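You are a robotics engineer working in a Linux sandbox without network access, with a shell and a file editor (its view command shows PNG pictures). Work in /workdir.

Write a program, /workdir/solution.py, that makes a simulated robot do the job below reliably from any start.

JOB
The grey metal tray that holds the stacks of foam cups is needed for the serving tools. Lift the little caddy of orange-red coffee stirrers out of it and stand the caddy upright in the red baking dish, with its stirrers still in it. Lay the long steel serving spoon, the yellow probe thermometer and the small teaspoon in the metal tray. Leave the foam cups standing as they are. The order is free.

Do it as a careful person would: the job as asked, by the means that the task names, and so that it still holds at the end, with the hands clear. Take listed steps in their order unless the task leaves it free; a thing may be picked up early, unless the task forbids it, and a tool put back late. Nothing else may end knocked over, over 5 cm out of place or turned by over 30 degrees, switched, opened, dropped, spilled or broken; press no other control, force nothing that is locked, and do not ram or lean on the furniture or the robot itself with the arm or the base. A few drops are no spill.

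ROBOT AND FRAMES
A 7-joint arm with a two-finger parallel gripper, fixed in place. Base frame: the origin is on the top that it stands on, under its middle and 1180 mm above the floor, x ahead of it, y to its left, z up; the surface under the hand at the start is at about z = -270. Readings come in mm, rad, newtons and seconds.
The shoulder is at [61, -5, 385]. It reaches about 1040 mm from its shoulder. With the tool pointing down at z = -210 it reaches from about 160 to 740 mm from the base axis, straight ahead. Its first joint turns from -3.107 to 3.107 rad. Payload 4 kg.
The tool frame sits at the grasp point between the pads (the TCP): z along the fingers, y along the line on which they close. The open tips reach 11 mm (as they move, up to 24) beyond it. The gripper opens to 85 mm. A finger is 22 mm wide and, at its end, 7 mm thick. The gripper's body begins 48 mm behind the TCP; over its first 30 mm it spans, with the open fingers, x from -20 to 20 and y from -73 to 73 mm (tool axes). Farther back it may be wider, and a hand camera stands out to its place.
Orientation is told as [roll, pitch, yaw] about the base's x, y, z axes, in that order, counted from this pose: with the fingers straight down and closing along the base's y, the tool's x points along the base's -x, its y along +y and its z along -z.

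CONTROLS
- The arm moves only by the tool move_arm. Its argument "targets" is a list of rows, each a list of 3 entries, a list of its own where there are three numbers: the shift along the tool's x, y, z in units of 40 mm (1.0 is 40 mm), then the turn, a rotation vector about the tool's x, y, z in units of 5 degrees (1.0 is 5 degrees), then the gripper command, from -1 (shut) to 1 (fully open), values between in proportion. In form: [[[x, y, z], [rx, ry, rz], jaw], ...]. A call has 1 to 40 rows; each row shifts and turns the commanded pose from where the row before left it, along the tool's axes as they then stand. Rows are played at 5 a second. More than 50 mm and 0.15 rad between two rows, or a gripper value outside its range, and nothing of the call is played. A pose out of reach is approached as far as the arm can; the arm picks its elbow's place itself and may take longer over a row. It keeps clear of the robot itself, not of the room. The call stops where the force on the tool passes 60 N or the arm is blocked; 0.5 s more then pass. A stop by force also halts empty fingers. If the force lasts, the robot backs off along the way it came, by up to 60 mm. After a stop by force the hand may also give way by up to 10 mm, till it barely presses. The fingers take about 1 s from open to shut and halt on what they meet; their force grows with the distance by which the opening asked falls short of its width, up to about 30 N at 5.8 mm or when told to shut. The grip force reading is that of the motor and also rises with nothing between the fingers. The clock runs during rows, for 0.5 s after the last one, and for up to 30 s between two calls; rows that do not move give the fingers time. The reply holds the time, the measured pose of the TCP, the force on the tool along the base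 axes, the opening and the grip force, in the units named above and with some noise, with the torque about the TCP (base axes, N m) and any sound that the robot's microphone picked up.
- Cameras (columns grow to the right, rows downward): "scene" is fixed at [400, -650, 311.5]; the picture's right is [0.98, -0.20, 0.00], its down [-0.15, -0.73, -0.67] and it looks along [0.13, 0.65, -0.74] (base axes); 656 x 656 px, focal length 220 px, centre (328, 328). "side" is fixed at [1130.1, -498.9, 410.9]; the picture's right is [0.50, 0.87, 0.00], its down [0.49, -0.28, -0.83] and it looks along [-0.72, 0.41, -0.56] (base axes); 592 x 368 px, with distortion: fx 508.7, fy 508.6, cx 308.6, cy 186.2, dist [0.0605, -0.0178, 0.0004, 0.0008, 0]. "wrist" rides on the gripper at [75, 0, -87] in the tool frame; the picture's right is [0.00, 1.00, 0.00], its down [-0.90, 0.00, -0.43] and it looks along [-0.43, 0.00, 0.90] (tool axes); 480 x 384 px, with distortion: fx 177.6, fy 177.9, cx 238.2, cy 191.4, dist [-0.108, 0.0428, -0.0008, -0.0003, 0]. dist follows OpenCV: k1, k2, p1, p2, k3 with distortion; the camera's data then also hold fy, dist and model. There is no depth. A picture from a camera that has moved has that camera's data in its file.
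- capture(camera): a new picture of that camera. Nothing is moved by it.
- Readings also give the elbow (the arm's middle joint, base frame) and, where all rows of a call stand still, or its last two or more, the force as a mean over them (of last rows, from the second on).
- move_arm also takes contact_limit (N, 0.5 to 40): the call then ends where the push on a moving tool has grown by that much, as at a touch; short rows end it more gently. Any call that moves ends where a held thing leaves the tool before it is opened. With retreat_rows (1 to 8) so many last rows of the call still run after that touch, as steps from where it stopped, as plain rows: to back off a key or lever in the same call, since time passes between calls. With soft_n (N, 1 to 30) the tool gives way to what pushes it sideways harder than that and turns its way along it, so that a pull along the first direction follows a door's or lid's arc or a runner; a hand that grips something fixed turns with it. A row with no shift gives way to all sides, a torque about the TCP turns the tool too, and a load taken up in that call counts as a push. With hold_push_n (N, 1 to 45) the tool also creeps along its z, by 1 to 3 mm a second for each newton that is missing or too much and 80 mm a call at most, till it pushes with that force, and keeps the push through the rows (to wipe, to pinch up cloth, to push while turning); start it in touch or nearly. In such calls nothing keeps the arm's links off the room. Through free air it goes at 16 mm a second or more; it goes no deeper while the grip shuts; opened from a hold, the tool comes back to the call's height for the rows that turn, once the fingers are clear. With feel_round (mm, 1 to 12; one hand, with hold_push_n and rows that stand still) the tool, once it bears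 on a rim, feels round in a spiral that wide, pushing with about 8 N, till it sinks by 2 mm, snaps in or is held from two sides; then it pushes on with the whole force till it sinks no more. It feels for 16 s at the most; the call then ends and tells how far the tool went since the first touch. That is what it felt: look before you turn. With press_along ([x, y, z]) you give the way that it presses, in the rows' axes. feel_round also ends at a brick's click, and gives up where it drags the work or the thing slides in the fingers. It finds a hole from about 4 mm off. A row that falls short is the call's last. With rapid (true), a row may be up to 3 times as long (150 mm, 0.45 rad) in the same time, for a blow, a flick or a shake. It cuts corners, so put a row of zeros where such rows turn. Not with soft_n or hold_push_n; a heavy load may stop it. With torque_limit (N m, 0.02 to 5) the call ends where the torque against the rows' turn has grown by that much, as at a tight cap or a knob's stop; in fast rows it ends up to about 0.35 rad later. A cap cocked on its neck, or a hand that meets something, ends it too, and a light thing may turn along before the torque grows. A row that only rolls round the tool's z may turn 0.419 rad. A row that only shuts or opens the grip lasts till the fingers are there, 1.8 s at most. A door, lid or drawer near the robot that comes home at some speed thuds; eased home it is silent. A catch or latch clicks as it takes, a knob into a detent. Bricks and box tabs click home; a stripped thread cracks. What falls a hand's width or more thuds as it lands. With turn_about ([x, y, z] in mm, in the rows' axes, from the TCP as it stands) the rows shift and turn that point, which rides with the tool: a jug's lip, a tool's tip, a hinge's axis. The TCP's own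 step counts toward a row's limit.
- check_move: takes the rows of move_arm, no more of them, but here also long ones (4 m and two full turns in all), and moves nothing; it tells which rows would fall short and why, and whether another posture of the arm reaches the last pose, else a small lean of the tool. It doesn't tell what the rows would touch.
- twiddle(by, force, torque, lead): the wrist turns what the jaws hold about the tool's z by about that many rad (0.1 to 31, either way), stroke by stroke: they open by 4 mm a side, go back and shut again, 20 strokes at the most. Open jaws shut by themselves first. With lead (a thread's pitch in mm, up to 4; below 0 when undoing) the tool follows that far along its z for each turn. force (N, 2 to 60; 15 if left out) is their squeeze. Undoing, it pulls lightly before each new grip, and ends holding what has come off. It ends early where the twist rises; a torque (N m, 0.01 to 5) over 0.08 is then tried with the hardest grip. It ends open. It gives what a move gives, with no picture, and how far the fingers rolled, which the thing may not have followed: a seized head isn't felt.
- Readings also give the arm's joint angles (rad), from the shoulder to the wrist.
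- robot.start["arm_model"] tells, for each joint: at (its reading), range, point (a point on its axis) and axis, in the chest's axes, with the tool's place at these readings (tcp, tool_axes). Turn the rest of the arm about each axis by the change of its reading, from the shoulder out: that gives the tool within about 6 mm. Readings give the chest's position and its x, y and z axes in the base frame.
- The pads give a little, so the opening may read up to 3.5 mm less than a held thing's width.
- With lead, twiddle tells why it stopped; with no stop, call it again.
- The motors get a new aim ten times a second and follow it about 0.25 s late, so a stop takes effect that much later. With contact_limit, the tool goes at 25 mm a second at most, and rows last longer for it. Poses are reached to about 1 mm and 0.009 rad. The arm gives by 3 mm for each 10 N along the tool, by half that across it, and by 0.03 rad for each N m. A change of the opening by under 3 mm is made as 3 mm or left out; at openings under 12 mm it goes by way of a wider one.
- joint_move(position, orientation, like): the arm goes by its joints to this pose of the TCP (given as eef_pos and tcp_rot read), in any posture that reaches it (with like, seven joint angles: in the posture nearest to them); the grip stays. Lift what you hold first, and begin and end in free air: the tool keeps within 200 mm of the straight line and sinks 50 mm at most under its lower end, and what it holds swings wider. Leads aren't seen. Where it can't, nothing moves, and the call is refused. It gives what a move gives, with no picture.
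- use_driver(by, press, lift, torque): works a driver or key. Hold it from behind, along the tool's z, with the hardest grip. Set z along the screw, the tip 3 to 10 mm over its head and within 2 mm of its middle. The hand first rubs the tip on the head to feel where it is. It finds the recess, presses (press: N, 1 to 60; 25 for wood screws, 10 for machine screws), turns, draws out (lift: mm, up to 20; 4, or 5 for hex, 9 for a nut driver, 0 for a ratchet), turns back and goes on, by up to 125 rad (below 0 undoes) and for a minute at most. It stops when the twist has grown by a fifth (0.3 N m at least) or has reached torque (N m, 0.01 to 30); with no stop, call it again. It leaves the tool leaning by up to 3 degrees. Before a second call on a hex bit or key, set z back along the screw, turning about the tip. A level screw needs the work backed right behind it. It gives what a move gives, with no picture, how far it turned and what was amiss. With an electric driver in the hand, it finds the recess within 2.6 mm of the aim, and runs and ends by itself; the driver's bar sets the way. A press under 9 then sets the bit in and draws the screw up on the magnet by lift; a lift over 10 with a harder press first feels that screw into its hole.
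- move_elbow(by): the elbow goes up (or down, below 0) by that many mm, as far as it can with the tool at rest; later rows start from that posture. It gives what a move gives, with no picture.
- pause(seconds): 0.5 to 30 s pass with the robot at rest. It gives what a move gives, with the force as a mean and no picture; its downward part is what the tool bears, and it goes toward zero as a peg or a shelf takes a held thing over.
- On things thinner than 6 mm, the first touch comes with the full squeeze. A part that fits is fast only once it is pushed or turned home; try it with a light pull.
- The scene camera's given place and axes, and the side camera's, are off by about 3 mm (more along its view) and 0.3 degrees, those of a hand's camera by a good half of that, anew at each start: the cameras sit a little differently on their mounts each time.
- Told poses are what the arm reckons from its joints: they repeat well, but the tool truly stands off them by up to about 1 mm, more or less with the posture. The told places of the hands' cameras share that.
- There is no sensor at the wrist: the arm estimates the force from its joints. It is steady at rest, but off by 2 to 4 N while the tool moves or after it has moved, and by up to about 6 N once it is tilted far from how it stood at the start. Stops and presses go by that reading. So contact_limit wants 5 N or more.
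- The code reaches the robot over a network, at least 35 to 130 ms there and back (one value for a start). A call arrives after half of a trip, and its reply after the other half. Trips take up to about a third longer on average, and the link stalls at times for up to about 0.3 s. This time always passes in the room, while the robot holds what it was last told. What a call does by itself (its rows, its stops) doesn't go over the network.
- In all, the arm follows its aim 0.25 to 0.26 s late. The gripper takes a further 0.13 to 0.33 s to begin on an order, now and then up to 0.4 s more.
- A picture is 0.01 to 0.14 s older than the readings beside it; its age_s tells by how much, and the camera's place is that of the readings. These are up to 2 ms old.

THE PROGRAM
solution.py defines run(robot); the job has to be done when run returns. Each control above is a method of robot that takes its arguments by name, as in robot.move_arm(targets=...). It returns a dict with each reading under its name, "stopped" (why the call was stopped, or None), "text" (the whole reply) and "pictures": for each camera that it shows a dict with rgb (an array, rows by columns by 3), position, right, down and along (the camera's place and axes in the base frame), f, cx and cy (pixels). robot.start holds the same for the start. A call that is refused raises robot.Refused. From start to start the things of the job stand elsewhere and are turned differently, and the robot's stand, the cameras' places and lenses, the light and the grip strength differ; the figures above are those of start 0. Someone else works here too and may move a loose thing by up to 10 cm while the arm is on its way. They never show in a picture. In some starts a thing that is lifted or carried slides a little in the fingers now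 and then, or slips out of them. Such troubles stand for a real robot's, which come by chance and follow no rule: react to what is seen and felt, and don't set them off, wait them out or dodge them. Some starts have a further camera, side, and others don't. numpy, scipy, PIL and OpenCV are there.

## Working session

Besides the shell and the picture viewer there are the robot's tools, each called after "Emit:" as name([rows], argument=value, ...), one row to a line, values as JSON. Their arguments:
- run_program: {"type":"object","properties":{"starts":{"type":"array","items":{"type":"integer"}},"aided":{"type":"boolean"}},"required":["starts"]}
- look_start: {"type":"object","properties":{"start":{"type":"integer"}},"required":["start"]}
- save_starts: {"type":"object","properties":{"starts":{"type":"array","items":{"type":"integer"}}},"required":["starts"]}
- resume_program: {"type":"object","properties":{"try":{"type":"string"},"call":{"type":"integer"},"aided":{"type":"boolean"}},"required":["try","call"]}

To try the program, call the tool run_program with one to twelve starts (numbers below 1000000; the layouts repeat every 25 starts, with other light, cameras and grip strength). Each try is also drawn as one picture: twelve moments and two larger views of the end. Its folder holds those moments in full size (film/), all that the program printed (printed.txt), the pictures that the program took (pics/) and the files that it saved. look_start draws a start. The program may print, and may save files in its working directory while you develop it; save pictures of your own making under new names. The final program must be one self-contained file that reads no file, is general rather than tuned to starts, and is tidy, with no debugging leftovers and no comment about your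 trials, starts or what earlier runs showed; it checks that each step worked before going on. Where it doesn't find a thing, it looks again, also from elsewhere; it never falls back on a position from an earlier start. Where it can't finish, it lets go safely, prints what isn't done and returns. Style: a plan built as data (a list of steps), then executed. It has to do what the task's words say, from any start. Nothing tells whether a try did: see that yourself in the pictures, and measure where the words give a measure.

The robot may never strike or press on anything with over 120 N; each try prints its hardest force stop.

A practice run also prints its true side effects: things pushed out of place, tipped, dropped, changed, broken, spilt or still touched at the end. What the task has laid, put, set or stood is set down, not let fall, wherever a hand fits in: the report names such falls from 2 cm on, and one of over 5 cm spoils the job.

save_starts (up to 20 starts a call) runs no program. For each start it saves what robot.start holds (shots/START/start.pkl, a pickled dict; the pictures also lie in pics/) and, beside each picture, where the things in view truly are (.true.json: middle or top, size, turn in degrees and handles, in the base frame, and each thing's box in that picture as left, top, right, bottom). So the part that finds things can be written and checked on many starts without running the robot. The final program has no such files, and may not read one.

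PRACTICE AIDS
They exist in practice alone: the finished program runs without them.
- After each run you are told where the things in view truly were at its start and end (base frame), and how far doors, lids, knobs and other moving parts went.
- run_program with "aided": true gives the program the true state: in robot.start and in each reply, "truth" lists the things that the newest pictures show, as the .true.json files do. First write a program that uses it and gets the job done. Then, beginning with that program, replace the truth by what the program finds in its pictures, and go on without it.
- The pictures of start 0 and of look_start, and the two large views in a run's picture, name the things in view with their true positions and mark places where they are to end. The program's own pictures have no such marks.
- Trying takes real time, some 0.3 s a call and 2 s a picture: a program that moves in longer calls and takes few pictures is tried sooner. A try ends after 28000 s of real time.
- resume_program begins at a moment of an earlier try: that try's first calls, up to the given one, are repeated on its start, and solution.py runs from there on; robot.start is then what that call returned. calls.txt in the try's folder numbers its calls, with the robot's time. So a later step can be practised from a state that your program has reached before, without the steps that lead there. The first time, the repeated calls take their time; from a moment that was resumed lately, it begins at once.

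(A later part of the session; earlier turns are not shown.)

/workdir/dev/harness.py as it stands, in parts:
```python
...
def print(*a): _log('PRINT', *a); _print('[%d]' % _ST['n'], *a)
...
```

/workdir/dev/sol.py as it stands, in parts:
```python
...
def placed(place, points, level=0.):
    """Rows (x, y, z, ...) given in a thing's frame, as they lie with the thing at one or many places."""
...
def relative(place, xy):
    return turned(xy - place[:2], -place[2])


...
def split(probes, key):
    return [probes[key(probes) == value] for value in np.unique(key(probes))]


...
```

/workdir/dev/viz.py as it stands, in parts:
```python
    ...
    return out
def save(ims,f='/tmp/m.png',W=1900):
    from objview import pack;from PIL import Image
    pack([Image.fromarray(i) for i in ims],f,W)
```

Emit:
run_program(starts=[200,221,226,235,238,239,244,252,257,266], aided=false)

```text
start 200: the program ran to its end; ended at 310 s after 191 calls; force stops 0; side effects: none; picture: runs/016_start200/film.png
truly, at the start (base frame, mm): stirrer caddy middle [390.0, -281.0, -243.0], turned 0.0 degrees; dish top [479.0, 154.0, -265.0], turned -141.0 degrees; serving spoon middle [413.0, 428.0, -259.0], turned -4.0 degrees; galvanised cup tray top [322.0, -320.0, -267.0], turned 0.0 degrees; probe thermometer middle [658.0, -164.0, -260.0], turned 81.0 degrees; teaspoon middle [494.0, -154.0, -263.0], turned -87.0 degrees; baking dish middle [479.0, 154.0, -241.0], turned -141.0 degrees
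truly, at the end (base frame, mm): stirrer caddy middle [478.0, 156.0, -242.0], turned 40.0 degrees; dish top [479.0, 154.0, -265.0], turned -141.0 degrees; serving spoon middle [256.0, -264.0, -255.0], turned -80.0 degrees; galvanised cup tray top [322.0, -320.0, -267.0], turned 0.0 degrees; probe thermometer middle [385.0, -273.0, -256.0], turned 90.0 degrees; teaspoon middle [305.0, -221.0, -259.0], turned -90.0 degrees; coffee stirrer middle [474.0, 141.0, -227.0], turned 40.0 degrees; coffee stirrer middle [483.0, 149.0, -227.0], turned 40.0 degrees; coffee stirrer middle [465.0, 134.0, -227.0], turned 40.0 degrees; coffee stirrer middle [493.0, 157.0, -227.0], turned 40.0 degrees; coffee stirrer middle [502.0, 164.0, -227.0], turned 40.0 degrees; baking dish middle [479.0, 154.0, -241.0], turned -141.0 degrees
truly, parts that move: probe thermometer on button slides from 0 (shut) to 4 (open) mm: -0 at the start, -0 to -0 on the way, -0 at the end; tea towel drawer slides from 0 (shut) to 400 (open) mm: 0 at the start, 0 to 0 on the way, 0 at the end; serving spoon drawer slides from 0 (shut) to 400 (open) mm: 0 at the start, 0 to 0 on the way, 0 at the end
The job is done.

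start 221: the program ran to its end; ended at 336 s after 199 calls; force stops 0; side effects: none; picture: runs/016_start221/film.png
truly, at the start (base frame, mm): stirrer caddy middle [560.0, 616.0, 27.0], turned 135.0 degrees; dish top [123.0, 451.0, 5.0], turned 22.0 degrees; serving spoon middle [309.0, 121.0, 11.0], turned 61.0 degrees; galvanised cup tray top [635.0, 595.0, 3.0], turned 135.0 degrees; probe thermometer middle [237.0, 652.0, 10.0], turned -39.0 degrees; teaspoon middle [458.0, 704.0, 7.0], turned -164.0 degrees; probe thermometer on button middle [307.0, 596.0, 28.0], slid to -0.0 (shut 0.0, open 4.0); baking dish middle [123.0, 451.0, 29.0], turned 22.0 degrees; coffee stirrer middle [549.0, 639.0, 42.0], turned 135.0 degrees; coffee stirrer middle [557.0, 631.0, 42.0], turned 135.0 degrees; coffee stirrer middle [566.0, 622.0, 42.0], turned 135.0 degrees; coffee stirrer middle [574.0, 614.0, 42.0], turned 135.0 degrees; coffee stirrer middle [583.0, 605.0, 42.0], turned 135.0 degrees
truly, at the end (base frame, mm): stirrer caddy middle [121.0, 451.0, 28.0], turned 172.0 degrees; dish top [123.0, 451.0, 5.0], turned 22.0 degrees; serving spoon middle [587.0, 553.0, 15.0], turned -174.0 degrees; galvanised cup tray top [635.0, 595.0, 3.0], turned 135.0 degrees; probe thermometer middle [637.0, 484.0, 14.0], turned -147.0 degrees; teaspoon middle [591.0, 643.0, 11.0], turned -132.0 degrees; coffee stirrer middle [145.0, 456.0, 43.0], turned 172.0 degrees; coffee stirrer middle [134.0, 457.0, 43.0], turned 172.0 degrees; coffee stirrer middle [122.0, 459.0, 43.0], turned 172.0 degrees; coffee stirrer middle [110.0, 461.0, 43.0], turned 172.0 degrees; coffee stirrer middle [98.0, 462.0, 43.0], turned 172.0 degrees; baking dish middle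 [123.0, 451.0, 29.0], turned 22.0 degrees
truly, parts that move: probe thermometer on button slides from 0 (shut) to 4 (open) mm: -0 at the start, -0 to -0 on the way, -0 at the end; tea towel drawer slides from 0 (shut) to 400 (open) mm: 0 at the start, 0 to 0 on the way, 0 at the end; spoon drawer slides from 0 (shut) to 400 (open) mm: 0 at the start, 0 to 0 on the way, 0 at the end
serving spoon: the serving spoon does not show where it was
The job is done.

start 226: the program ran to its end; ended at 321 s after 178 calls; force stops 0; side effects: none; picture: runs/016_start226/film.png
truly, at the start (base frame, mm): stirrer caddy middle [803.0, 3.0, 27.0], turned 91.0 degrees; dish top [492.0, 179.0, 5.0], turned -86.0 degrees; serving spoon middle [291.0, -78.0, 11.0], turned -116.0 degrees; galvanised cup tray top [843.0, -64.0, 3.0], turned 91.0 degrees; probe thermometer middle [827.0, 293.0, 10.0], turned 114.0 degrees; teaspoon middle [684.0, 269.0, 7.0], turned -80.0 degrees; baking dish middle [492.0, 179.0, 29.0], turned -86.0 degrees; coffee stirrer middle [812.0, -9.0, 42.0], turned 91.0 degrees; coffee stirrer middle [812.0, -21.0, 42.0], turned 91.0 degrees; coffee stirrer middle [812.0, 3.0, 42.0], turned 91.0 degrees; coffee stirrer middle [812.0, 15.0, 42.0], turned 91.0 degrees; coffee stirrer middle [811.0, 27.0, 42.0], turned 91.0 degrees; dotted succulent pot middle [801.0, -330.0, 370.0], turned 103.0 degrees
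truly, at the end (base frame, mm): stirrer caddy middle [495.0, 177.0, 28.0], turned 93.0 degrees; dish top [492.0, 179.0, 5.0], turned -86.0 degrees; serving spoon middle [791.0, -93.0, 15.0], turned -16.0 degrees; galvanised cup tray top [843.0, -64.0, 3.0], turned 91.0 degrees; probe thermometer middle [796.0, -6.0, 14.0], turned 1.0 degrees; teaspoon middle [783.0, -53.0, 11.0], turned -11.0 degrees; coffee stirrer middle [503.0, 189.0, 43.0], turned 93.0 degrees; coffee stirrer middle [503.0, 177.0, 43.0], turned 93.0 degrees; coffee stirrer middle [502.0, 201.0, 43.0], turned 93.0 degrees; coffee stirrer middle [504.0, 165.0, 43.0], turned 93.0 degrees; coffee stirrer middle [504.0, 153.0, 43.0], turned 93.0 degrees; baking dish middle [492.0, 179.0, 29.0], turned -86.0 degrees
truly, parts that move: probe thermometer on button slides from 0 (shut) to 4 (open) mm: -0 at the start, -0 to -0 on the way, -0 at the end; tea towel drawer slides from 0 (shut) to 400 (open) mm: 0 at the start, 0 to 0 on the way, 0 at the end; spoon drawer slides from 0 (shut) to 400 (open) mm: 0 at the start, 0 to 0 on the way, 0 at the end
The job is done.

start 235: the program ran to its end; ended at 350 s after 201 calls; force stops 0; side effects: none; picture: runs/016_start235/film.png
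truly, at the start (base frame, mm): stirrer caddy middle [560.0, 616.0, 27.0], turned 135.0 degrees; dish top [307.0, 256.0, 5.0], turned 104.0 degrees; serving spoon middle [-26.0, 334.0, 11.0], turned 23.0 degrees; galvanised cup tray top [635.0, 595.0, 3.0], turned 135.0 degrees; probe thermometer middle [422.0, 826.0, 10.0], turned -5.0 degrees; teaspoon middle [201.0, 635.0, 7.0], turned 159.0 degrees; baking dish middle [307.0, 256.0, 29.0], turned 104.0 degrees; coffee stirrer middle [583.0, 605.0, 42.0], turned 135.0 degrees; coffee stirrer middle [574.0, 614.0, 42.0], turned 135.0 degrees; coffee stirrer middle [566.0, 622.0, 42.0], turned 135.0 degrees; coffee stirrer middle [557.0, 631.0, 42.0], turned 135.0 degrees; coffee stirrer middle [549.0, 639.0, 42.0], turned 135.0 degrees; dotted succulent pot middle [799.0, 333.0, 370.0], turned 148.0 degrees; galvanised cup tray middle [635.0, 595.0, 25.0], turned 135.0 degrees
truly, at the end (base frame, mm): stirrer caddy middle [307.0, 254.0, 28.0], turned 104.0 degrees; dish top [307.0, 256.0, 5.0], turned 104.0 degrees; serving spoon middle [599.0, 570.0, 15.0], turned -117.0 degrees; galvanised cup tray top [635.0, 595.0, 3.0], turned 135.0 degrees; probe thermometer middle [536.0, 597.0, 14.0], turned 50.0 degrees; teaspoon middle [670.0, 549.0, 11.0], turned 45.0 degrees; coffee stirrer middle [318.0, 245.0, 43.0], turned 104.0 degrees; coffee stirrer middle [315.0, 256.0, 43.0], turned 104.0 degrees; coffee stirrer middle [321.0, 233.0, 43.0], turned 104.0 degrees; coffee stirrer middle [312.0, 268.0, 43.0], turned 104.0 degrees; coffee stirrer middle [309.0, 280.0, 43.0], turned 104.0 degrees; baking dish middle [307.0, 256.0, 29.0], turned 104.0 degrees
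truly, parts that move: tea towel drawer slides from 0 (shut) to 400 (open) mm: 0 at the start, 0 to 0 on the way, 0 at the end; serving spoon drawer slides from 0 (shut) to 400 (open) mm: 0 at the start, 0 to 0 on the way, 0 at the end; probe thermometer on button slides from 0 (shut) to 4 (open) mm: -0 at the start, -0 to -0 on the way, -0 at the end; spoon drawer slides from 0 (shut) to 400 (open) mm: 0 at the start, 0 to 0 on the way, 0 at the end
The job is done.

start 238: the program ran to its end; ended at 410 s after 238 calls; force stops 0; side effects: none; picture: runs/016_start238/film.png
truly, at the start (base frame, mm): stirrer caddy middle [250.0, -462.0, -243.0], turned -178.0 degrees; dish top [520.0, 1.0, -265.0], turned -4.0 degrees; serving spoon middle [304.0, 172.0, -259.0], turned -15.0 degrees; galvanised cup tray top [316.0, -421.0, -267.0], turned -178.0 degrees; probe thermometer middle [687.0, -415.0, -260.0], turned -113.0 degrees; teaspoon middle [686.0, -209.0, -263.0], turned 114.0 degrees; baking dish middle [520.0, 1.0, -241.0], turned -4.0 degrees; foam cup middle [394.0, -273.0, 42.0], turned -178.0 degrees; foam cup middle [394.0, -273.0, 25.0], turned -178.0 degrees; foam cup middle [394.0, -273.0, 9.0], turned -178.0 degrees; foam cup middle [394.0, -273.0, -8.0], turned -178.0 degrees; foam cup middle [394.0, -273.0, -24.0], turned -178.0 degrees; foam cup middle [394.0, -273.0, -41.0], turned -178.0 degrees; foam cup middle [394.0, -273.0, -57.0], turned -178.0 degrees; foam cup middle [394.0, -273.0, -73.0], turned -178.0 degrees; foam cup middle [394.0, -273.0, -90.0], turned -178.0 degrees
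truly, at the end (base frame, mm): stirrer caddy middle [520.0, 4.0, -242.0], turned -154.0 degrees; dish top [520.0, 1.0, -265.0], turned -4.0 degrees; serving spoon middle [317.0, -468.0, -255.0], turned -69.0 degrees; galvanised cup tray top [316.0, -421.0, -267.0], turned -178.0 degrees; probe thermometer middle [263.0, -486.0, -256.0], turned -83.0 degrees; teaspoon middle [399.0, -474.0, -259.0], turned 98.0 degrees; foam cup middle [394.0, -273.0, 42.0], turned -178.0 degrees; foam cup middle [394.0, -273.0, 25.0], turned -178.0 degrees; foam cup middle [394.0, -273.0, 9.0], turned -178.0 degrees; foam cup middle [394.0, -273.0, -8.0], turned -178.0 degrees; foam cup middle [394.0, -273.0, -24.0], turned -178.0 degrees; foam cup middle [394.0, -273.0, -41.0], turned -178.0 degrees; foam cup middle [394.0, -273.0, -57.0], turned -178.0 degrees; coffee stirrer middle [506.0, 6.0, -227.0], turned -154.0 degrees; coffee stirrer middle [516.0, 11.0, -227.0], turned -154.0 degrees; coffee stirrer middle [495.0, 1.0, -227.0], turned -154.0 degrees
truly, parts that move: probe thermometer on button slides from 0 (shut) to 4 (open) mm: -0 at the start, -0 to -0 on the way, -0 at the end; tea towel drawer slides from 0 (shut) to 400 (open) mm: 0 at the start, 0 to 0 on the way, 0 at the end; spoon drawer slides from 0 (shut) to 400 (open) mm: 0 at the start, 0 to 0 on the way, 0 at the end
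The job is done.

start 239: the program ran to its end; ended at 382 s after 222 calls; force stops 0; side effects: none; picture: runs/016_start239/film.png
truly, at the start (base frame, mm): stirrer caddy middle [317.0, -501.0, -243.0], turned -178.0 degrees; dish top [399.0, 18.0, -265.0], turned 9.0 degrees; serving spoon middle [301.0, 323.0, -259.0], turned -108.0 degrees; galvanised cup tray top [384.0, -460.0, -267.0], turned -178.0 degrees; probe thermometer middle [622.0, -242.0, -260.0], turned 92.0 degrees; teaspoon middle [695.0, -271.0, -263.0], turned 73.0 degrees; foam cup middle [463.0, -312.0, 42.0], turned -178.0 degrees; foam cup middle [463.0, -312.0, 25.0], turned -178.0 degrees; foam cup middle [463.0, -312.0, 9.0], turned -178.0 degrees; foam cup middle [463.0, -312.0, -8.0], turned -178.0 degrees; foam cup middle [463.0, -312.0, -24.0], turned -178.0 degrees; foam cup middle [463.0, -312.0, -41.0], turned -178.0 degrees; foam cup middle [463.0, -312.0, -57.0], turned -178.0 degrees; foam cup middle [463.0, -312.0, -73.0], turned -178.0 degrees; foam cup middle [379.0, -325.0, -24.0], turned -178.0 degrees; foam cup middle [379.0, -325.0, -40.0], turned -178.0 degrees
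truly, at the end (base frame, mm): stirrer caddy middle [397.0, 18.0, -242.0], turned -170.0 degrees; dish top [399.0, 18.0, -265.0], turned 9.0 degrees; serving spoon middle [455.0, -512.0, -255.0], turned 105.0 degrees; galvanised cup tray top [384.0, -460.0, -267.0], turned -178.0 degrees; probe thermometer middle [329.0, -522.0, -256.0], turned 93.0 degrees; teaspoon middle [401.0, -551.0, -259.0], turned 95.0 degrees; foam cup middle [463.0, -312.0, 42.0], turned -178.0 degrees; coffee stirrer middle [372.0, 22.0, -227.0], turned -170.0 degrees; coffee stirrer middle [384.0, 24.0, -227.0], turned -170.0 degrees; coffee stirrer middle [395.0, 27.0, -227.0], turned -170.0 degrees; foam cup middle [463.0, -312.0, 25.0], turned -178.0 degrees; coffee stirrer middle [407.0, 29.0, -227.0], turned -170.0 degrees; coffee stirrer middle [419.0, 31.0, -227.0], turned -170.0 degrees; foam cup middle [463.0, -312.0, 9.0], turned -178.0 degrees; foam cup middle [463.0, -312.0, -8.0], turned -178.0 degrees; foam cup middle [379.0, -325.0, -24.0], turned -178.0 degrees
truly, parts that move: probe thermometer on button slides from 0 (shut) to 4 (open) mm: -0 at the start, -0 to -0 on the way, -0 at the end; tea towel drawer slides from 0 (shut) to 400 (open) mm: 0 at the start, 0 to 0 on the way, 0 at the end; spoon drawer slides from 0 (shut) to 400 (open) mm: 0 at the start, 0 to 0 on the way, 0 at the end
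The job is done.

start 244: the program ran to its end; ended at 379 s after 220 calls; force stops 0; side effects: none; picture: runs/016_start244/film.png
truly, at the start (base frame, mm): stirrer caddy middle [243.0, -297.0, -243.0], turned 174.0 degrees; dish top [384.0, 110.0, -265.0], turned -175.0 degrees; serving spoon middle [358.0, 393.0, -259.0], turned 67.0 degrees; galvanised cup tray top [315.0, -266.0, -267.0], turned 174.0 degrees; probe thermometer middle [583.0, -225.0, -260.0], turned 81.0 degrees; teaspoon middle [650.0, -255.0, -263.0], turned -91.0 degrees; foam cup middle [414.0, -131.0, 42.0], turned 174.0 degrees; foam cup middle [414.0, -131.0, 25.0], turned 174.0 degrees; foam cup middle [414.0, -131.0, 9.0], turned 174.0 degrees; foam cup middle [414.0, -131.0, -8.0], turned 174.0 degrees; foam cup middle [414.0, -131.0, -24.0], turned 174.0 degrees; foam cup middle [414.0, -131.0, -41.0], turned 174.0 degrees; foam cup middle [414.0, -131.0, -57.0], turned 174.0 degrees; foam cup middle [414.0, -131.0, -73.0], turned 174.0 degrees; foam cup middle [414.0, -131.0, -90.0], turned 174.0 degrees; foam cup middle [329.0, -132.0, -24.0], turned 174.0 degrees
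truly, at the end (base frame, mm): stirrer caddy middle [384.0, 110.0, -242.0], turned -129.0 degrees; dish top [384.0, 110.0, -265.0], turned -175.0 degrees; serving spoon middle [308.0, -311.0, -255.0], turned -78.0 degrees; galvanised cup tray top [315.0, -266.0, -267.0], turned 174.0 degrees; probe thermometer middle [379.0, -322.0, -256.0], turned 96.0 degrees; teaspoon middle [257.0, -345.0, -259.0], turned -96.0 degrees; foam cup middle [414.0, -131.0, 42.0], turned 174.0 degrees; foam cup middle [414.0, -131.0, 25.0], turned 174.0 degrees; foam cup middle [414.0, -131.0, 9.0], turned 174.0 degrees; foam cup middle [414.0, -131.0, -8.0], turned 174.0 degrees; foam cup middle [329.0, -132.0, -24.0], turned 174.0 degrees; foam cup middle [414.0, -131.0, -24.0], turned 174.0 degrees; foam cup middle [329.0, -132.0, -40.0], turned 174.0 degrees; foam cup middle [414.0, -131.0, -41.0], turned 174.0 degrees; foam cup middle [329.0, -132.0, -57.0], turned 174.0 degrees; foam cup middle [414.0, -131.0, -57.0], turned 174.0 degrees
truly, parts that move: probe thermometer on button slides from 0 (shut) to 4 (open) mm: -0 at the start, -0 to -0 on the way, -0 at the end; serving spoon drawer slides from 0 (shut) to 400 (open) mm: 0 at the start, 0 to 0 on the way, 0 at the end; tea towel drawer slides from 0 (shut) to 400 (open) mm: 0 at the start, 0 to 0 on the way, 0 at the end; spoon drawer slides from 0 (shut) to 400 (open) mm: 0 at the start, 0 to 0 on the way, 0 at the end
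The job is done.

start 252: the program ran to its end; ended at 312 s after 189 calls; force stops 0; side effects: none; picture: runs/016_start252/film.png
truly, at the start (base frame, mm): stirrer caddy middle [375.0, -262.0, -243.0], turned 2.0 degrees; dish top [450.0, 30.0, -265.0], turned 0.0 degrees; serving spoon middle [493.0, 261.0, -259.0], turned 46.0 degrees; galvanised cup tray top [308.0, -303.0, -267.0], turned 2.0 degrees; probe thermometer middle [593.0, -331.0, -260.0], turned 178.0 degrees; teaspoon middle [543.0, -147.0, -263.0], turned 125.0 degrees; baking dish middle [450.0, 30.0, -241.0], turned 0.0 degrees
truly, at the end (base frame, mm): stirrer caddy middle [450.0, 26.0, -242.0], turned 15.0 degrees; dish top [450.0, 30.0, -265.0], turned 0.0 degrees; serving spoon middle [314.0, -266.0, -255.0], turned -70.0 degrees; galvanised cup tray top [308.0, -303.0, -267.0], turned 2.0 degrees; probe thermometer middle [376.0, -249.0, -256.0], turned 104.0 degrees; teaspoon middle [257.0, -283.0, -259.0], turned 100.0 degrees; coffee stirrer middle [441.0, 15.0, -227.0], turned 15.0 degrees; coffee stirrer middle [429.0, 12.0, -227.0], turned 15.0 degrees; coffee stirrer middle [452.0, 18.0, -227.0], turned 15.0 degrees; coffee stirrer middle [464.0, 21.0, -227.0], turned 15.0 degrees; coffee stirrer middle [476.0, 24.0, -227.0], turned 15.0 degrees; baking dish middle [450.0, 30.0, -241.0], turned 0.0 degrees
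truly, parts that move: probe thermometer on button slides from 0 (shut) to 4 (open) mm: -0 at the start, -0 to -0 on the way, -0 at the end; tea towel drawer slides from 0 (shut) to 400 (open) mm: 0 at the start, 0 to 0 on the way, 0 at the end; spoon drawer slides from 0 (shut) to 400 (open) mm: 0 at the start, 0 to 0 on the way, 0 at the end
The job is done.

start 257: the program ran to its end; ended at 414 s after 245 calls; force stops 0; side effects: none; picture: runs/016_start257/film.png
truly, at the start (base frame, mm): stirrer caddy middle [390.0, -281.0, -243.0], turned 0.0 degrees; dish top [437.0, 46.0, -265.0], turned 179.0 degrees; serving spoon middle [474.0, 230.0, -259.0], turned -158.0 degrees; galvanised cup tray top [322.0, -320.0, -267.0], turned 0.0 degrees; probe thermometer middle [619.0, -355.0, -260.0], turned 30.0 degrees; teaspoon middle [674.0, -190.0, -263.0], turned 174.0 degrees; baking dish middle [437.0, 46.0, -241.0], turned 179.0 degrees
truly, at the end (base frame, mm): stirrer caddy middle [440.0, 69.0, -242.0], turned 32.0 degrees; dish top [438.0, 70.0, -265.0], turned -178.0 degrees; serving spoon middle [329.0, -270.0, -255.0], turned 107.0 degrees; galvanised cup tray top [322.0, -320.0, -267.0], turned 0.0 degrees; probe thermometer middle [257.0, -285.0, -256.0], turned -77.0 degrees; teaspoon middle [400.0, -293.0, -259.0], turned 90.0 degrees; coffee stirrer middle [434.0, 56.0, -227.0], turned 32.0 degrees; coffee stirrer middle [444.0, 62.0, -227.0], turned 32.0 degrees; coffee stirrer middle [424.0, 50.0, -227.0], turned 32.0 degrees; coffee stirrer middle [455.0, 69.0, -227.0], turned 32.0 degrees; coffee stirrer middle [465.0, 75.0, -227.0], turned 32.0 degrees; baking dish middle [438.0, 70.0, -241.0], turned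 -178.0 degrees
truly, parts that move: probe thermometer on button slides from 0 (shut) to 4 (open) mm: -0 at the start, -0 to -0 on the way, -0 at the end; spoon drawer slides from 0 (shut) to 400 (open) mm: 0 at the start, 0 to 0 on the way, 0 at the end
serving spoon: the serving spoon does not show where it was
serving spoon: stopped in row 7: the held thing left the tool; the commanded pose is now the measured one
teaspoon: stopped in row 6: the held thing left the tool; the commanded pose is now the measured one
The job is done.

start 266: the program ran to its end; ended at 344 s after 195 calls; force stops 0; side effects: none; picture: runs/016_start266/film.png
truly, at the start (base frame, mm): stirrer caddy middle [546.0, 6.0, -243.0], turned 45.0 degrees; dish top [368.0, 269.0, -265.0], turned 45.0 degrees; serving spoon middle [261.0, 433.0, -259.0], turned 71.0 degrees; galvanised cup tray top [525.0, -69.0, -267.0], turned 45.0 degrees; probe thermometer middle [741.0, 146.0, -260.0], turned -102.0 degrees; teaspoon middle [544.0, 175.0, -263.0], turned -41.0 degrees; coffee stirrer middle [569.0, 17.0, -228.0], turned 45.0 degrees; coffee stirrer middle [560.0, 8.0, -228.0], turned 45.0 degrees; foam cup middle [621.0, -164.0, -24.0], turned 45.0 degrees; coffee stirrer middle [552.0, 0.0, -228.0], turned 45.0 degrees; foam cup middle [681.0, -104.0, -106.0], turned 45.0 degrees; foam cup middle [621.0, -164.0, -40.0], turned 45.0 degrees; coffee stirrer middle [543.0, -9.0, -228.0], turned 45.0 degrees; coffee stirrer middle [535.0, -17.0, -228.0], turned 45.0 degrees; foam cup middle [621.0, -164.0, -57.0], turned 45.0 degrees; baking dish middle [368.0, 269.0, -241.0], turned 45.0 degrees
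truly, at the end (base frame, mm): stirrer caddy middle [363.0, 269.0, -242.0], turned 60.0 degrees; dish top [368.0, 269.0, -265.0], turned 45.0 degrees; serving spoon middle [440.0, -79.0, -255.0], turned -31.0 degrees; galvanised cup tray top [525.0, -69.0, -267.0], turned 45.0 degrees; probe thermometer middle [535.0, 6.0, -256.0], turned 135.0 degrees; teaspoon middle [438.0, -9.0, -259.0], turned -45.0 degrees; coffee stirrer middle [364.0, 254.0, -227.0], turned 60.0 degrees; coffee stirrer middle [370.0, 265.0, -227.0], turned 60.0 degrees; coffee stirrer middle [358.0, 244.0, -227.0], turned 60.0 degrees; coffee stirrer middle [376.0, 275.0, -227.0], turned 60.0 degrees; coffee stirrer middle [383.0, 286.0, -227.0], turned 60.0 degrees; baking dish middle [368.0, 269.0, -241.0], turned 45.0 degrees
truly, parts that move: probe thermometer on button slides from 0 (shut) to 4 (open) mm: -0 at the start, -0 to -0 on the way, -0 at the end; tea towel drawer slides from 0 (shut) to 400 (open) mm: 0 at the start, 0 to 0 on the way, 0 at the end; spoon drawer slides from 0 (shut) to 400 (open) mm: 0 at the start, 0 to 0 on the way, 0 at the end
serving spoon: stopped in row 7: the held thing left the tool; the commanded pose is now the measured one
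The job is done.
```

```bash
cd /workdir/runs; ls 016_start257 016_start257/film | head -40; ls 016_start257/pics | head -12; ls 016_start257/pics | wc -l; cat 016_start257/printed.txt; cat ../dev/hist.py; head -5 016_start257/calls.txt
```

```text
016_start257:
calls.txt
film
film.png
pics
printed.txt
solution.py

016_start257/film:
00_0s.png
01_20s.png
02_44s.png
03_97s.png
04_121s.png
05_147s.png
06_199s.png
07_234s.png
08_287s.png
09_339s.png
10_381s.png
11_414s.png
000_scene.json
000_scene.png
000_side.json
000_side.png
000_wrist.json
000_wrist.png
001_scene.json
001_scene.png
003_wrist.json
003_wrist.png
008_wrist.json
008_wrist.png
140
serving spoon: the serving spoon does not show where it was
serving spoon: stopped in row 7: the held thing left the tool; the commanded pose is now the measured one
teaspoon: stopped in row 6: the held thing left the tool; the commanded pose is now the measured one
The job is done.
from ev import *
import sys
for name in sys.argv[1:]:
    R=Run(name);last={};print('==',name)
    for n,r in R.rec.items():
        for k,t in r['truth'].items():
            if k in last and (np.hypot(*(t-last[k][1])[:2])>1.5 or abs(S.wrap(t[2]-last[k][1][2]))>.05) and not (r['hold'] and r['hold'][0]==k):
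                print('  %s between %d and %d: %s -> %s tz %s'%(k,last[k][0],n,fe(last[k][1]*[1,1,57.3]),fe(t*[1,1,57.3]),r['tz'][k]))
            last[k]=(n,t)
1 0.1 s capture
2 2.6 s move_arm
3 2.6 s capture
4 5.8 s joint_move
5 8.1 s joint_move
```

View /workdir/runs/016_start257/film.png

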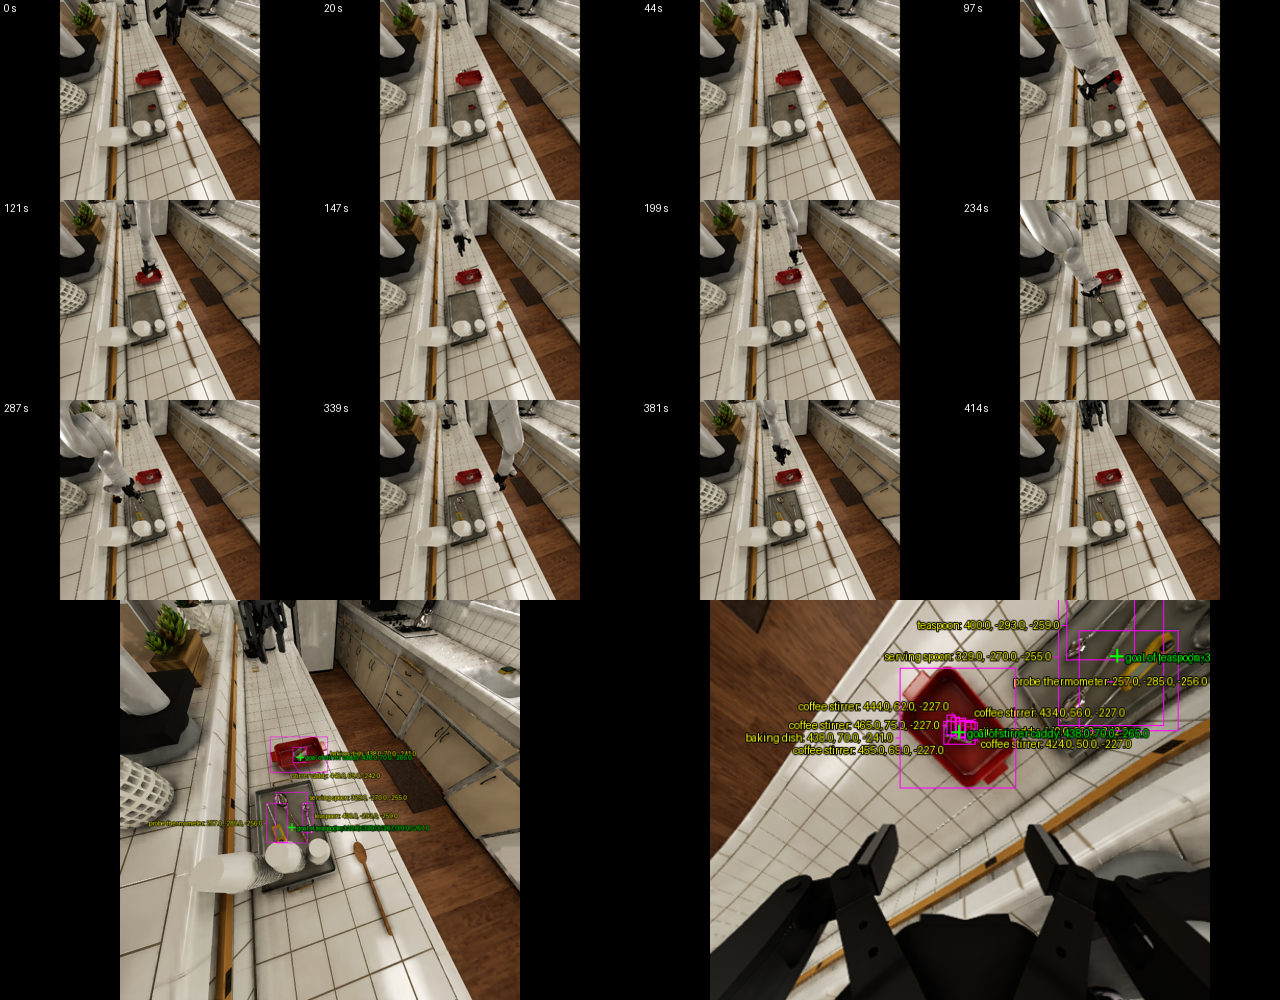

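```bash
cd /workdir/runs/016_start257; python3 - <<'E'
import cv2,glob,numpy as np
fs=sorted(glob.glob('film/*.png'))
ims=[cv2.imread(f) for f in fs]; print(ims[0].shape)
t=[]
for f,im in zip(fs,ims):
    s=im.shape[0]/656
    c=im[int(190*s):int(330*s),int(220*s):int(400*s)]
    c=cv2.resize(c,(360,280),interpolation=cv2.INTER_CUBIC)
    cv2.line(c,(0,140),(360,140),(0,255,0),1)
    cv2.putText(c,f[5:-4],(4,16),0,.6,(255,255,0),2); t.append(c)
import os
if os.path.exists('/tmp/m.png'): os.remove('/tmp/m.png')
cv2.imwrite('/tmp/m.png',np.vstack([np.hstack(t[i:i+4]) for i in (0,4,8)]))
E
awk '$2>95 && $2<125' calls.txt | head -40; ls pics | grep png | tr '\n' ' '
cat > /workdir/dev/endcheck.py <<'E'
import sys,numpy as np
sys.path.insert(0,'/workdir/dev')
import sol as S
def check(name,dish,caddy,tray,sp,th,te):
    f=lambda p:np.array([p[0],p[1],np.radians(p[3])])
    out=[name]
    for T,p,C,c in ((S.CADDY,caddy,S.DISH,dish),(S.SERVING_SPOON,sp,S.TRAY,tray),(S.THERMOMETER,th,S.TRAY,tray),(S.TEASPOON,te,S.TRAY,tray)):
        b=S.placed(f(p),T.balls); r=np.abs(S.relative(f(c),b[:,:2]))+b[:,3:]
        inner=np.array((123,198) if C is S.TRAY else (111,71))
        out.append('%s: room to wall %d, middle %d over floor'%(T.name.split()[-1],(inner-r).min(),p[2]-c[2]))
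    print(' | '.join(out))
E
cd /workdir/dev; python3 - <<'E'
from endcheck import check
check('200',(479,154,-265,-141),(478,156,-242,40),(322,-320,-267,0),(256,-264,-255,-80),(385,-273,-256,90),(305,-221,-259,-90))
check('221',(123,451,5,22),(121,451,28,172),(635,595,3,135),(587,553,15,-174),(637,484,14,-147),(591,643,11,-132))
check('226',(492,179,5,-86),(495,177,28,93),(843,-64,3,91),(791,-93,15,-16),(796,-6,14,1),(783,-53,11,-11))
check('235',(307,256,5,104),(307,254,28,104),(635,595,3,135),(599,570,15,-117),(536,597,14,50),(670,549,11,45))
check('238',(520,1,-265,-4),(520,4,-242,-154),(316,-421,-267,-178),(317,-468,-255,-69),(263,-486,-256,-83),(399,-474,-259,98))
check('239',(399,18,-265,9),(397,18,-242,-170),(384,-460,-267,-178),(455,-512,-255,105),(329,-522,-256,93),(401,-551,-259,95))
check('244',(384,110,-265,-175),(384,110,-242,-129),(315,-266,-267,174),(308,-311,-255,-78),(379,-322,-256,96),(257,-345,-259,-96))
check('252',(450,30,-265,0),(450,26,-242,15),(308,-303,-267,2),(314,-266,-255,-70),(376,-249,-256,104),(257,-283,-259,100))
check('257',(438,70,-265,-178),(440,69,-242,32),(322,-320,-267,0),(329,-270,-255,107),(257,-285,-256,-77),(400,-293,-259,90))
check('266',(368,269,-265,45),(363,269,-242,60),(525,-69,-267,45),(440,-79,-255,-31),(535,6,-256,135),(438,-9,-259,-45))
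E
```

```text
(400, 640, 3)
48 96.2 s joint_move
49 97.5 s joint_move
50 99.3 s joint_move
51 101.6 s joint_move
52 101.7 s capture
53 103.4 s move_arm
54 105.1 s joint_move
55 106.5 s joint_move
56 106.6 s capture
57 107.8 s move_arm
58 112.2 s move_arm
59 114.0 s move_arm
60 116.0 s move_arm
61 118.3 s joint_move
62 119.8 s joint_move
63 121.3 s joint_move
64 121.4 s capture
65 121.5 s capture
66 123.7 s joint_move
67 123.7 s capture
000_scene.png 000_side.png 000_wrist.png 001_scene.png 003_wrist.png 008_wrist.png 013_wrist.png 018_wrist.png 028_wrist.png 032_wrist.png 035_wrist.png 039_wrist.png 042_wrist.png 046_wrist.png 049_wrist.png 053_wrist.png 063_wrist.png 068_wrist.png 078_wrist.png 079_scene.png 081_wrist.png 083_wrist.png 084_scene.png 092_wrist.png 093_wrist.png 094_scene.png 097_wrist.png 102_wrist.png 107_wrist.png 110_wrist.png 115_wrist.png 127_wrist.png 131_wrist.png 146_wrist.png 147_scene.png 154_wrist.png 156_wrist.png 157_scene.png 161_wrist.png 167_wrist.png 180_wrist.png 181_scene.png 182_wrist.png 189_wrist.png 190_wrist.png 192_scene.png 197_wrist.png 202_wrist.png 208_wrist.png 219_wrist.png 225_wrist.png 235_wrist.png 236_scene.png 237_wrist.png 244_wrist.png 245_wrist.png 246_scene.png 250_wrist.png 251_wrist.png 252_scene.png 256_wrist.png 257_wrist.png 258_scene.png 262_wrist.png 263_wrist.png 264_scene.png 267_wrist.png 268_wrist.png 269_scene.png 275_wrist.png 200 | caddy: room to wall 37, middle 23 over floor | spoon: room to wall 8, middle 12 over floor | thermometer: room to wall 40, middle 11 over floor | teaspoon: room to wall 28, middle 8 over floor
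221 | caddy: room to wall 25, middle 23 over floor | spoon: room to wall 26, middle 12 over floor | thermometer: room to wall 10, middle 11 over floor | teaspoon: room to wall 46, middle 8 over floor
226 | caddy: room to wall 32, middle 23 over floor | spoon: room to wall 16, middle 12 over floor | thermometer: room to wall 41, middle 11 over floor | teaspoon: room to wall 68, middle 8 over floor
235 | caddy: room to wall 36, middle 23 over floor | spoon: room to wall 25, middle 12 over floor | thermometer: room to wall 18, middle 11 over floor | teaspoon: room to wall 52, middle 8 over floor
238 | caddy: room to wall 23, middle 23 over floor | spoon: room to wall 22, middle 12 over floor | thermometer: room to wall 23, middle 11 over floor | teaspoon: room to wall 30, middle 8 over floor
239 | caddy: room to wall 35, middle 23 over floor | spoon: room to wall 11, middle 12 over floor | thermometer: room to wall 26, middle 11 over floor | teaspoon: room to wall 35, middle 8 over floor
244 | caddy: room to wall 24, middle 23 over floor | spoon: room to wall 23, middle 12 over floor | thermometer: room to wall 26, middle 11 over floor | teaspoon: room to wall 42, middle 8 over floor
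252 | caddy: room to wall 26, middle 23 over floor | spoon: room to wall 32, middle 12 over floor | thermometer: room to wall 26, middle 11 over floor | teaspoon: room to wall 51, middle 8 over floor
257 | caddy: room to wall 25, middle 23 over floor | spoon: room to wall 18, middle 12 over floor | thermometer: room to wall 29, middle 11 over floor | teaspoon: room to wall 32, middle 8 over floor
266 | caddy: room to wall 33, middle 23 over floor | spoon: room to wall 13, middle 12 over floor | thermometer: room to wall 41, middle 11 over floor | teaspoon: room to wall 23, middle 8 over floor
```

View /tmp/m.png

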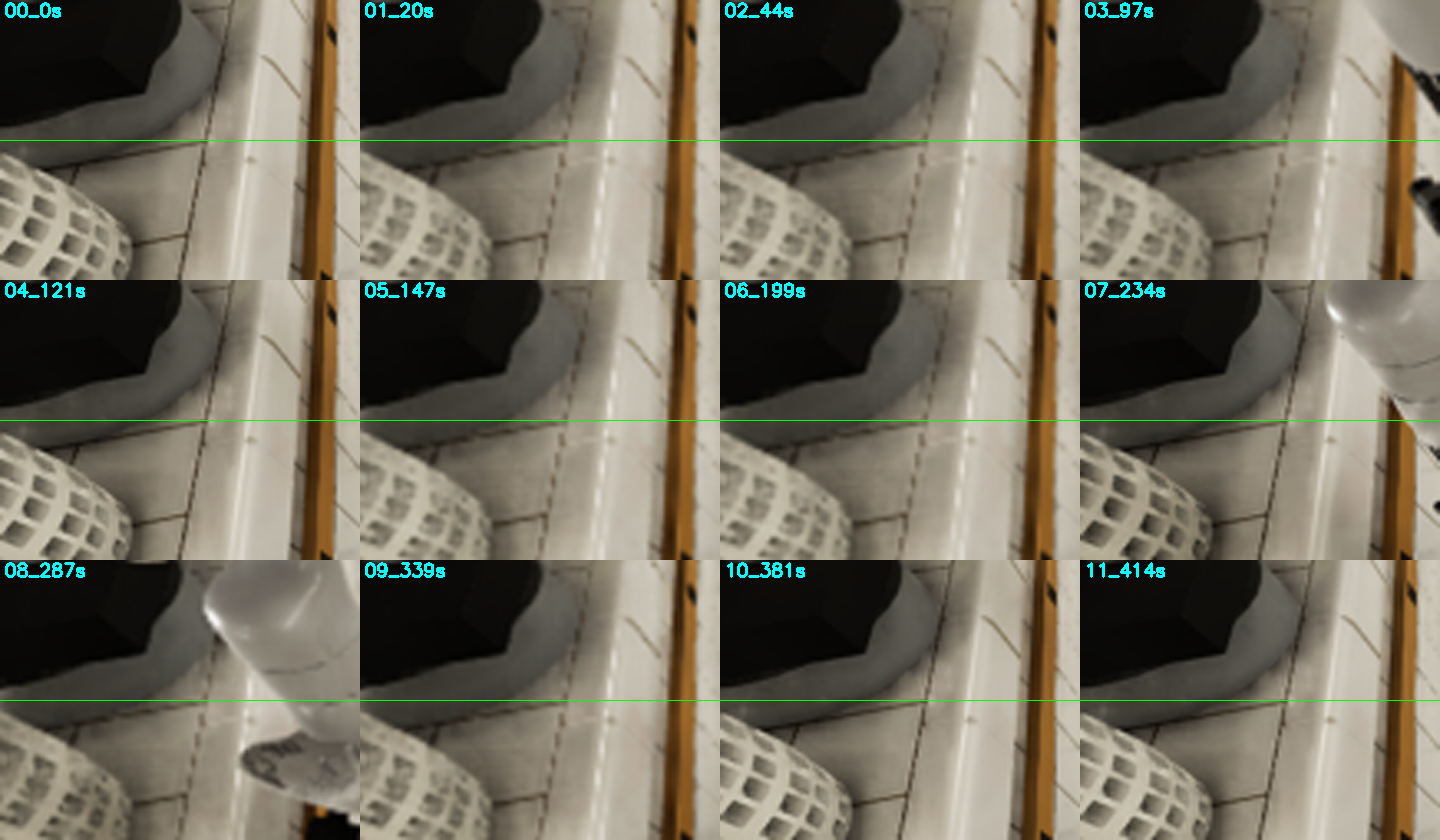

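```bash
cd /workdir/runs/016_start257; rm -f /tmp/m.png; python3 - <<'E'
import cv2,glob,numpy as np
t=[]
for f in ['film/03_97s.png','film/04_121s.png','film/05_147s.png']:
    im=cv2.imread(f)[:,120:520]; im=cv2.resize(im,(656,656))
    c=cv2.resize(im[190:334,210:390],(480,384),interpolation=cv2.INTER_CUBIC); cv2.line(c,(0,150),(480,150),(0,255,0),1); cv2.putText(c,f,(4,16),0,.6,(255,255,0),2); t.append(c)
for f in ['001_scene','079_scene','084_scene']:
    im=cv2.imread('pics/'+f+'.png')
    c=cv2.resize(im[190:334,210:390],(480,384),interpolation=cv2.INTER_CUBIC); cv2.line(c,(0,150),(480,150),(0,255,0),1);cv2.putText(c,f,(4,16),0,.6,(255,255,0),2); t.append(c)
for f in ['068_wrist','078_wrist','081_wrist']:
    c=cv2.imread('pics/'+f+'.png'); cv2.putText(c,f,(4,16),0,.6,(255,255,0),2); t.append(c)
cv2.imwrite('/tmp/m.png',np.vstack([np.hstack(t[i:i+3]) for i in (0,3,6)]))
E
sed -n 64,80p calls.txt
```

```text
64 121.4 s capture
65 121.5 s capture
66 123.7 s joint_move
67 123.7 s capture
68 125.9 s joint_move
69 125.9 s capture
70 126.1 s capture
71 130.8 s move_arm
72 132.0 s move_arm
73 133.6 s move_arm
74 134.9 s move_arm
75 136.7 s move_arm
76 138.6 s joint_move
77 138.6 s capture
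78 139.1 s capture
79 139.2 s capture
80 142.1 s joint_move
```

View /tmp/m.png

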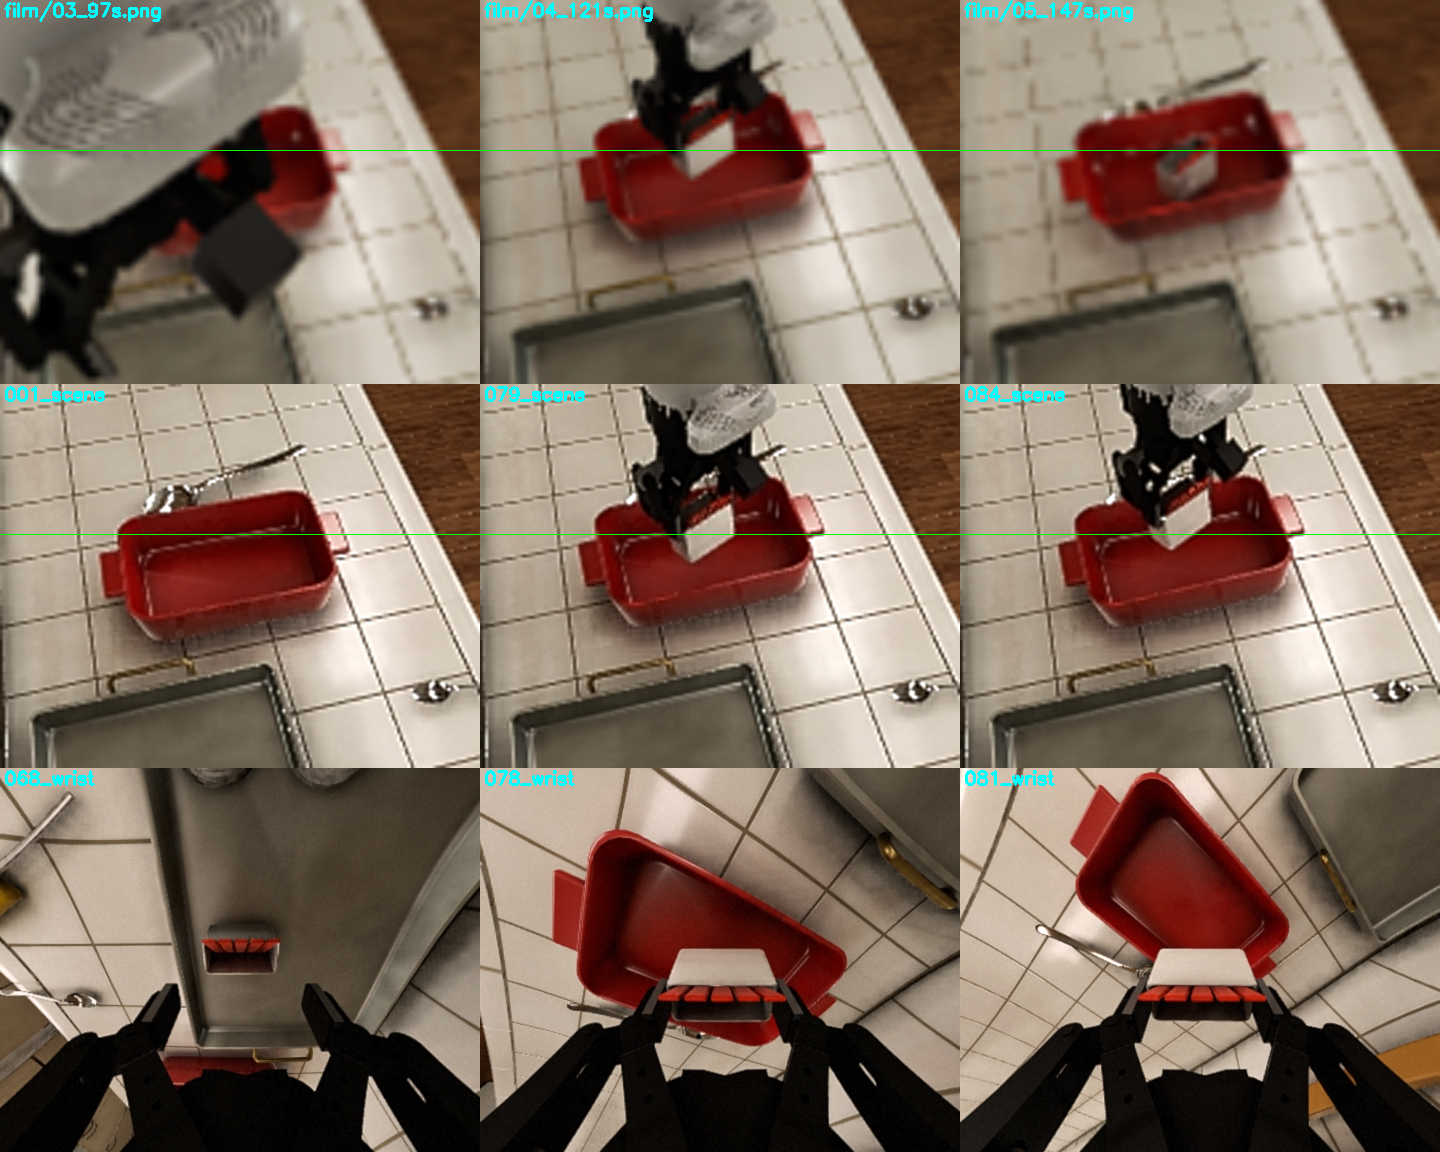

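```bash
cd /workdir; cp solution.py /workdir/final_v1.py; cat > solution.py <<'E'
def run(robot):
    s = robot.start
    print(s["t"], s["eef_pos"], s["tcp_rot"], s["joint angles"], s["contact_force"], s["opening"])
E
```

```text
(no output)
```

Emit:
resume_program(try="016_start257", call=60)

```text
start 257: the program ran to its end; ended at 116 s after 0 calls; force stops 0; side effects: stirrer cup is still touched; picture: runs/017_start257/film.png
truly, at the start (base frame, mm): stirrer caddy middle [390.0, -281.0, -243.0], turned 0.0 degrees; dish top [437.0, 46.0, -265.0], turned 179.0 degrees; serving spoon middle [474.0, 230.0, -259.0], turned -158.0 degrees; galvanised cup tray top [322.0, -320.0, -267.0], turned 0.0 degrees; probe thermometer middle [619.0, -355.0, -260.0], turned 30.0 degrees; teaspoon middle [674.0, -190.0, -263.0], turned 174.0 degrees; baking dish middle [437.0, 46.0, -241.0], turned 179.0 degrees
truly, at the end (base frame, mm): stirrer caddy middle [390.0, -281.0, -202.0], turned 0.0 degrees; dish top [437.0, 46.0, -265.0], turned 179.0 degrees; serving spoon middle [474.0, 230.0, -259.0], turned -158.0 degrees; galvanised cup tray top [322.0, -320.0, -267.0], turned 0.0 degrees; probe thermometer middle [619.0, -355.0, -260.0], turned 30.0 degrees; teaspoon middle [674.0, -190.0, -263.0], turned 174.0 degrees; coffee stirrer middle [390.0, -290.0, -187.0], turned 0.0 degrees; coffee stirrer middle [378.0, -290.0, -187.0], turned 0.0 degrees; coffee stirrer middle [402.0, -290.0, -187.0], turned 0.0 degrees; coffee stirrer middle [366.0, -290.0, -187.0], turned 0.0 degrees; coffee stirrer middle [414.0, -290.0, -187.0], turned 0.0 degrees; galvanised cup tray middle [322.0, -320.0, -245.0], turned 0.0 degrees; foam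 cup middle [408.0, -455.0, -188.0], turned 0.0 degrees; foam cup middle [408.0, -455.0, -205.0], turned 0.0 degrees; foam cup middle [408.0, -455.0, -172.0], turned 0.0 degrees; foam cup middle [408.0, -455.0, -221.0], turned 0.0 degrees
116.0 [390.6, -285.6, -187.3] [0.002, -0.099, 1.566] [-0.81, 1.461, -0.065, 1.555, -0.024, 0.197, -0.754] [0.0, 0.1, -1.4] 69.9
```

Emit:
resume_program(try="016_start257", call=61)

```text
start 257: the program ran to its end; ended at 118 s after 0 calls; force stops 0; side effects: stirrer cup is still touched; picture: runs/018_start257/film.png
truly, at the start (base frame, mm): stirrer caddy middle [390.0, -281.0, -243.0], turned 0.0 degrees; dish top [437.0, 46.0, -265.0], turned 179.0 degrees; serving spoon middle [474.0, 230.0, -259.0], turned -158.0 degrees; galvanised cup tray top [322.0, -320.0, -267.0], turned 0.0 degrees; probe thermometer middle [619.0, -355.0, -260.0], turned 30.0 degrees; teaspoon middle [674.0, -190.0, -263.0], turned 174.0 degrees; baking dish middle [437.0, 46.0, -241.0], turned 179.0 degrees
truly, at the end (base frame, mm): stirrer caddy middle [406.0, -172.0, -190.0], turned 10.0 degrees; dish top [437.0, 46.0, -265.0], turned 179.0 degrees; serving spoon middle [474.0, 230.0, -259.0], turned -158.0 degrees; galvanised cup tray top [322.0, -320.0, -267.0], turned 0.0 degrees; probe thermometer middle [619.0, -355.0, -260.0], turned 30.0 degrees; teaspoon middle [674.0, -190.0, -263.0], turned 174.0 degrees; coffee stirrer middle [408.0, -180.0, -175.0], turned 10.0 degrees; coffee stirrer middle [396.0, -182.0, -175.0], turned 10.0 degrees; coffee stirrer middle [419.0, -178.0, -175.0], turned 10.0 degrees; coffee stirrer middle [384.0, -184.0, -175.0], turned 10.0 degrees; coffee stirrer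 middle [431.0, -176.0, -175.0], turned 10.0 degrees; galvanised cup tray middle [322.0, -320.0, -245.0], turned 0.0 degrees; baking dish middle [437.0, 46.0, -241.0], turned 179.0 degrees; foam cup middle [408.0, -455.0, -106.0], turned 0.0 degrees; foam cup middle [323.0, -455.0, -172.0], turned 0.0 degrees; foam cup middle [323.0, -455.0, -188.0], turned 0.0 degrees
118.2 [406.9, -176.0, -174.3] [0.0, -0.099, 1.738] [-0.588, 1.424, -0.072, 1.744, -0.051, 0.042, -0.777] [0.9, -0.5, -1.1] 69.9
```

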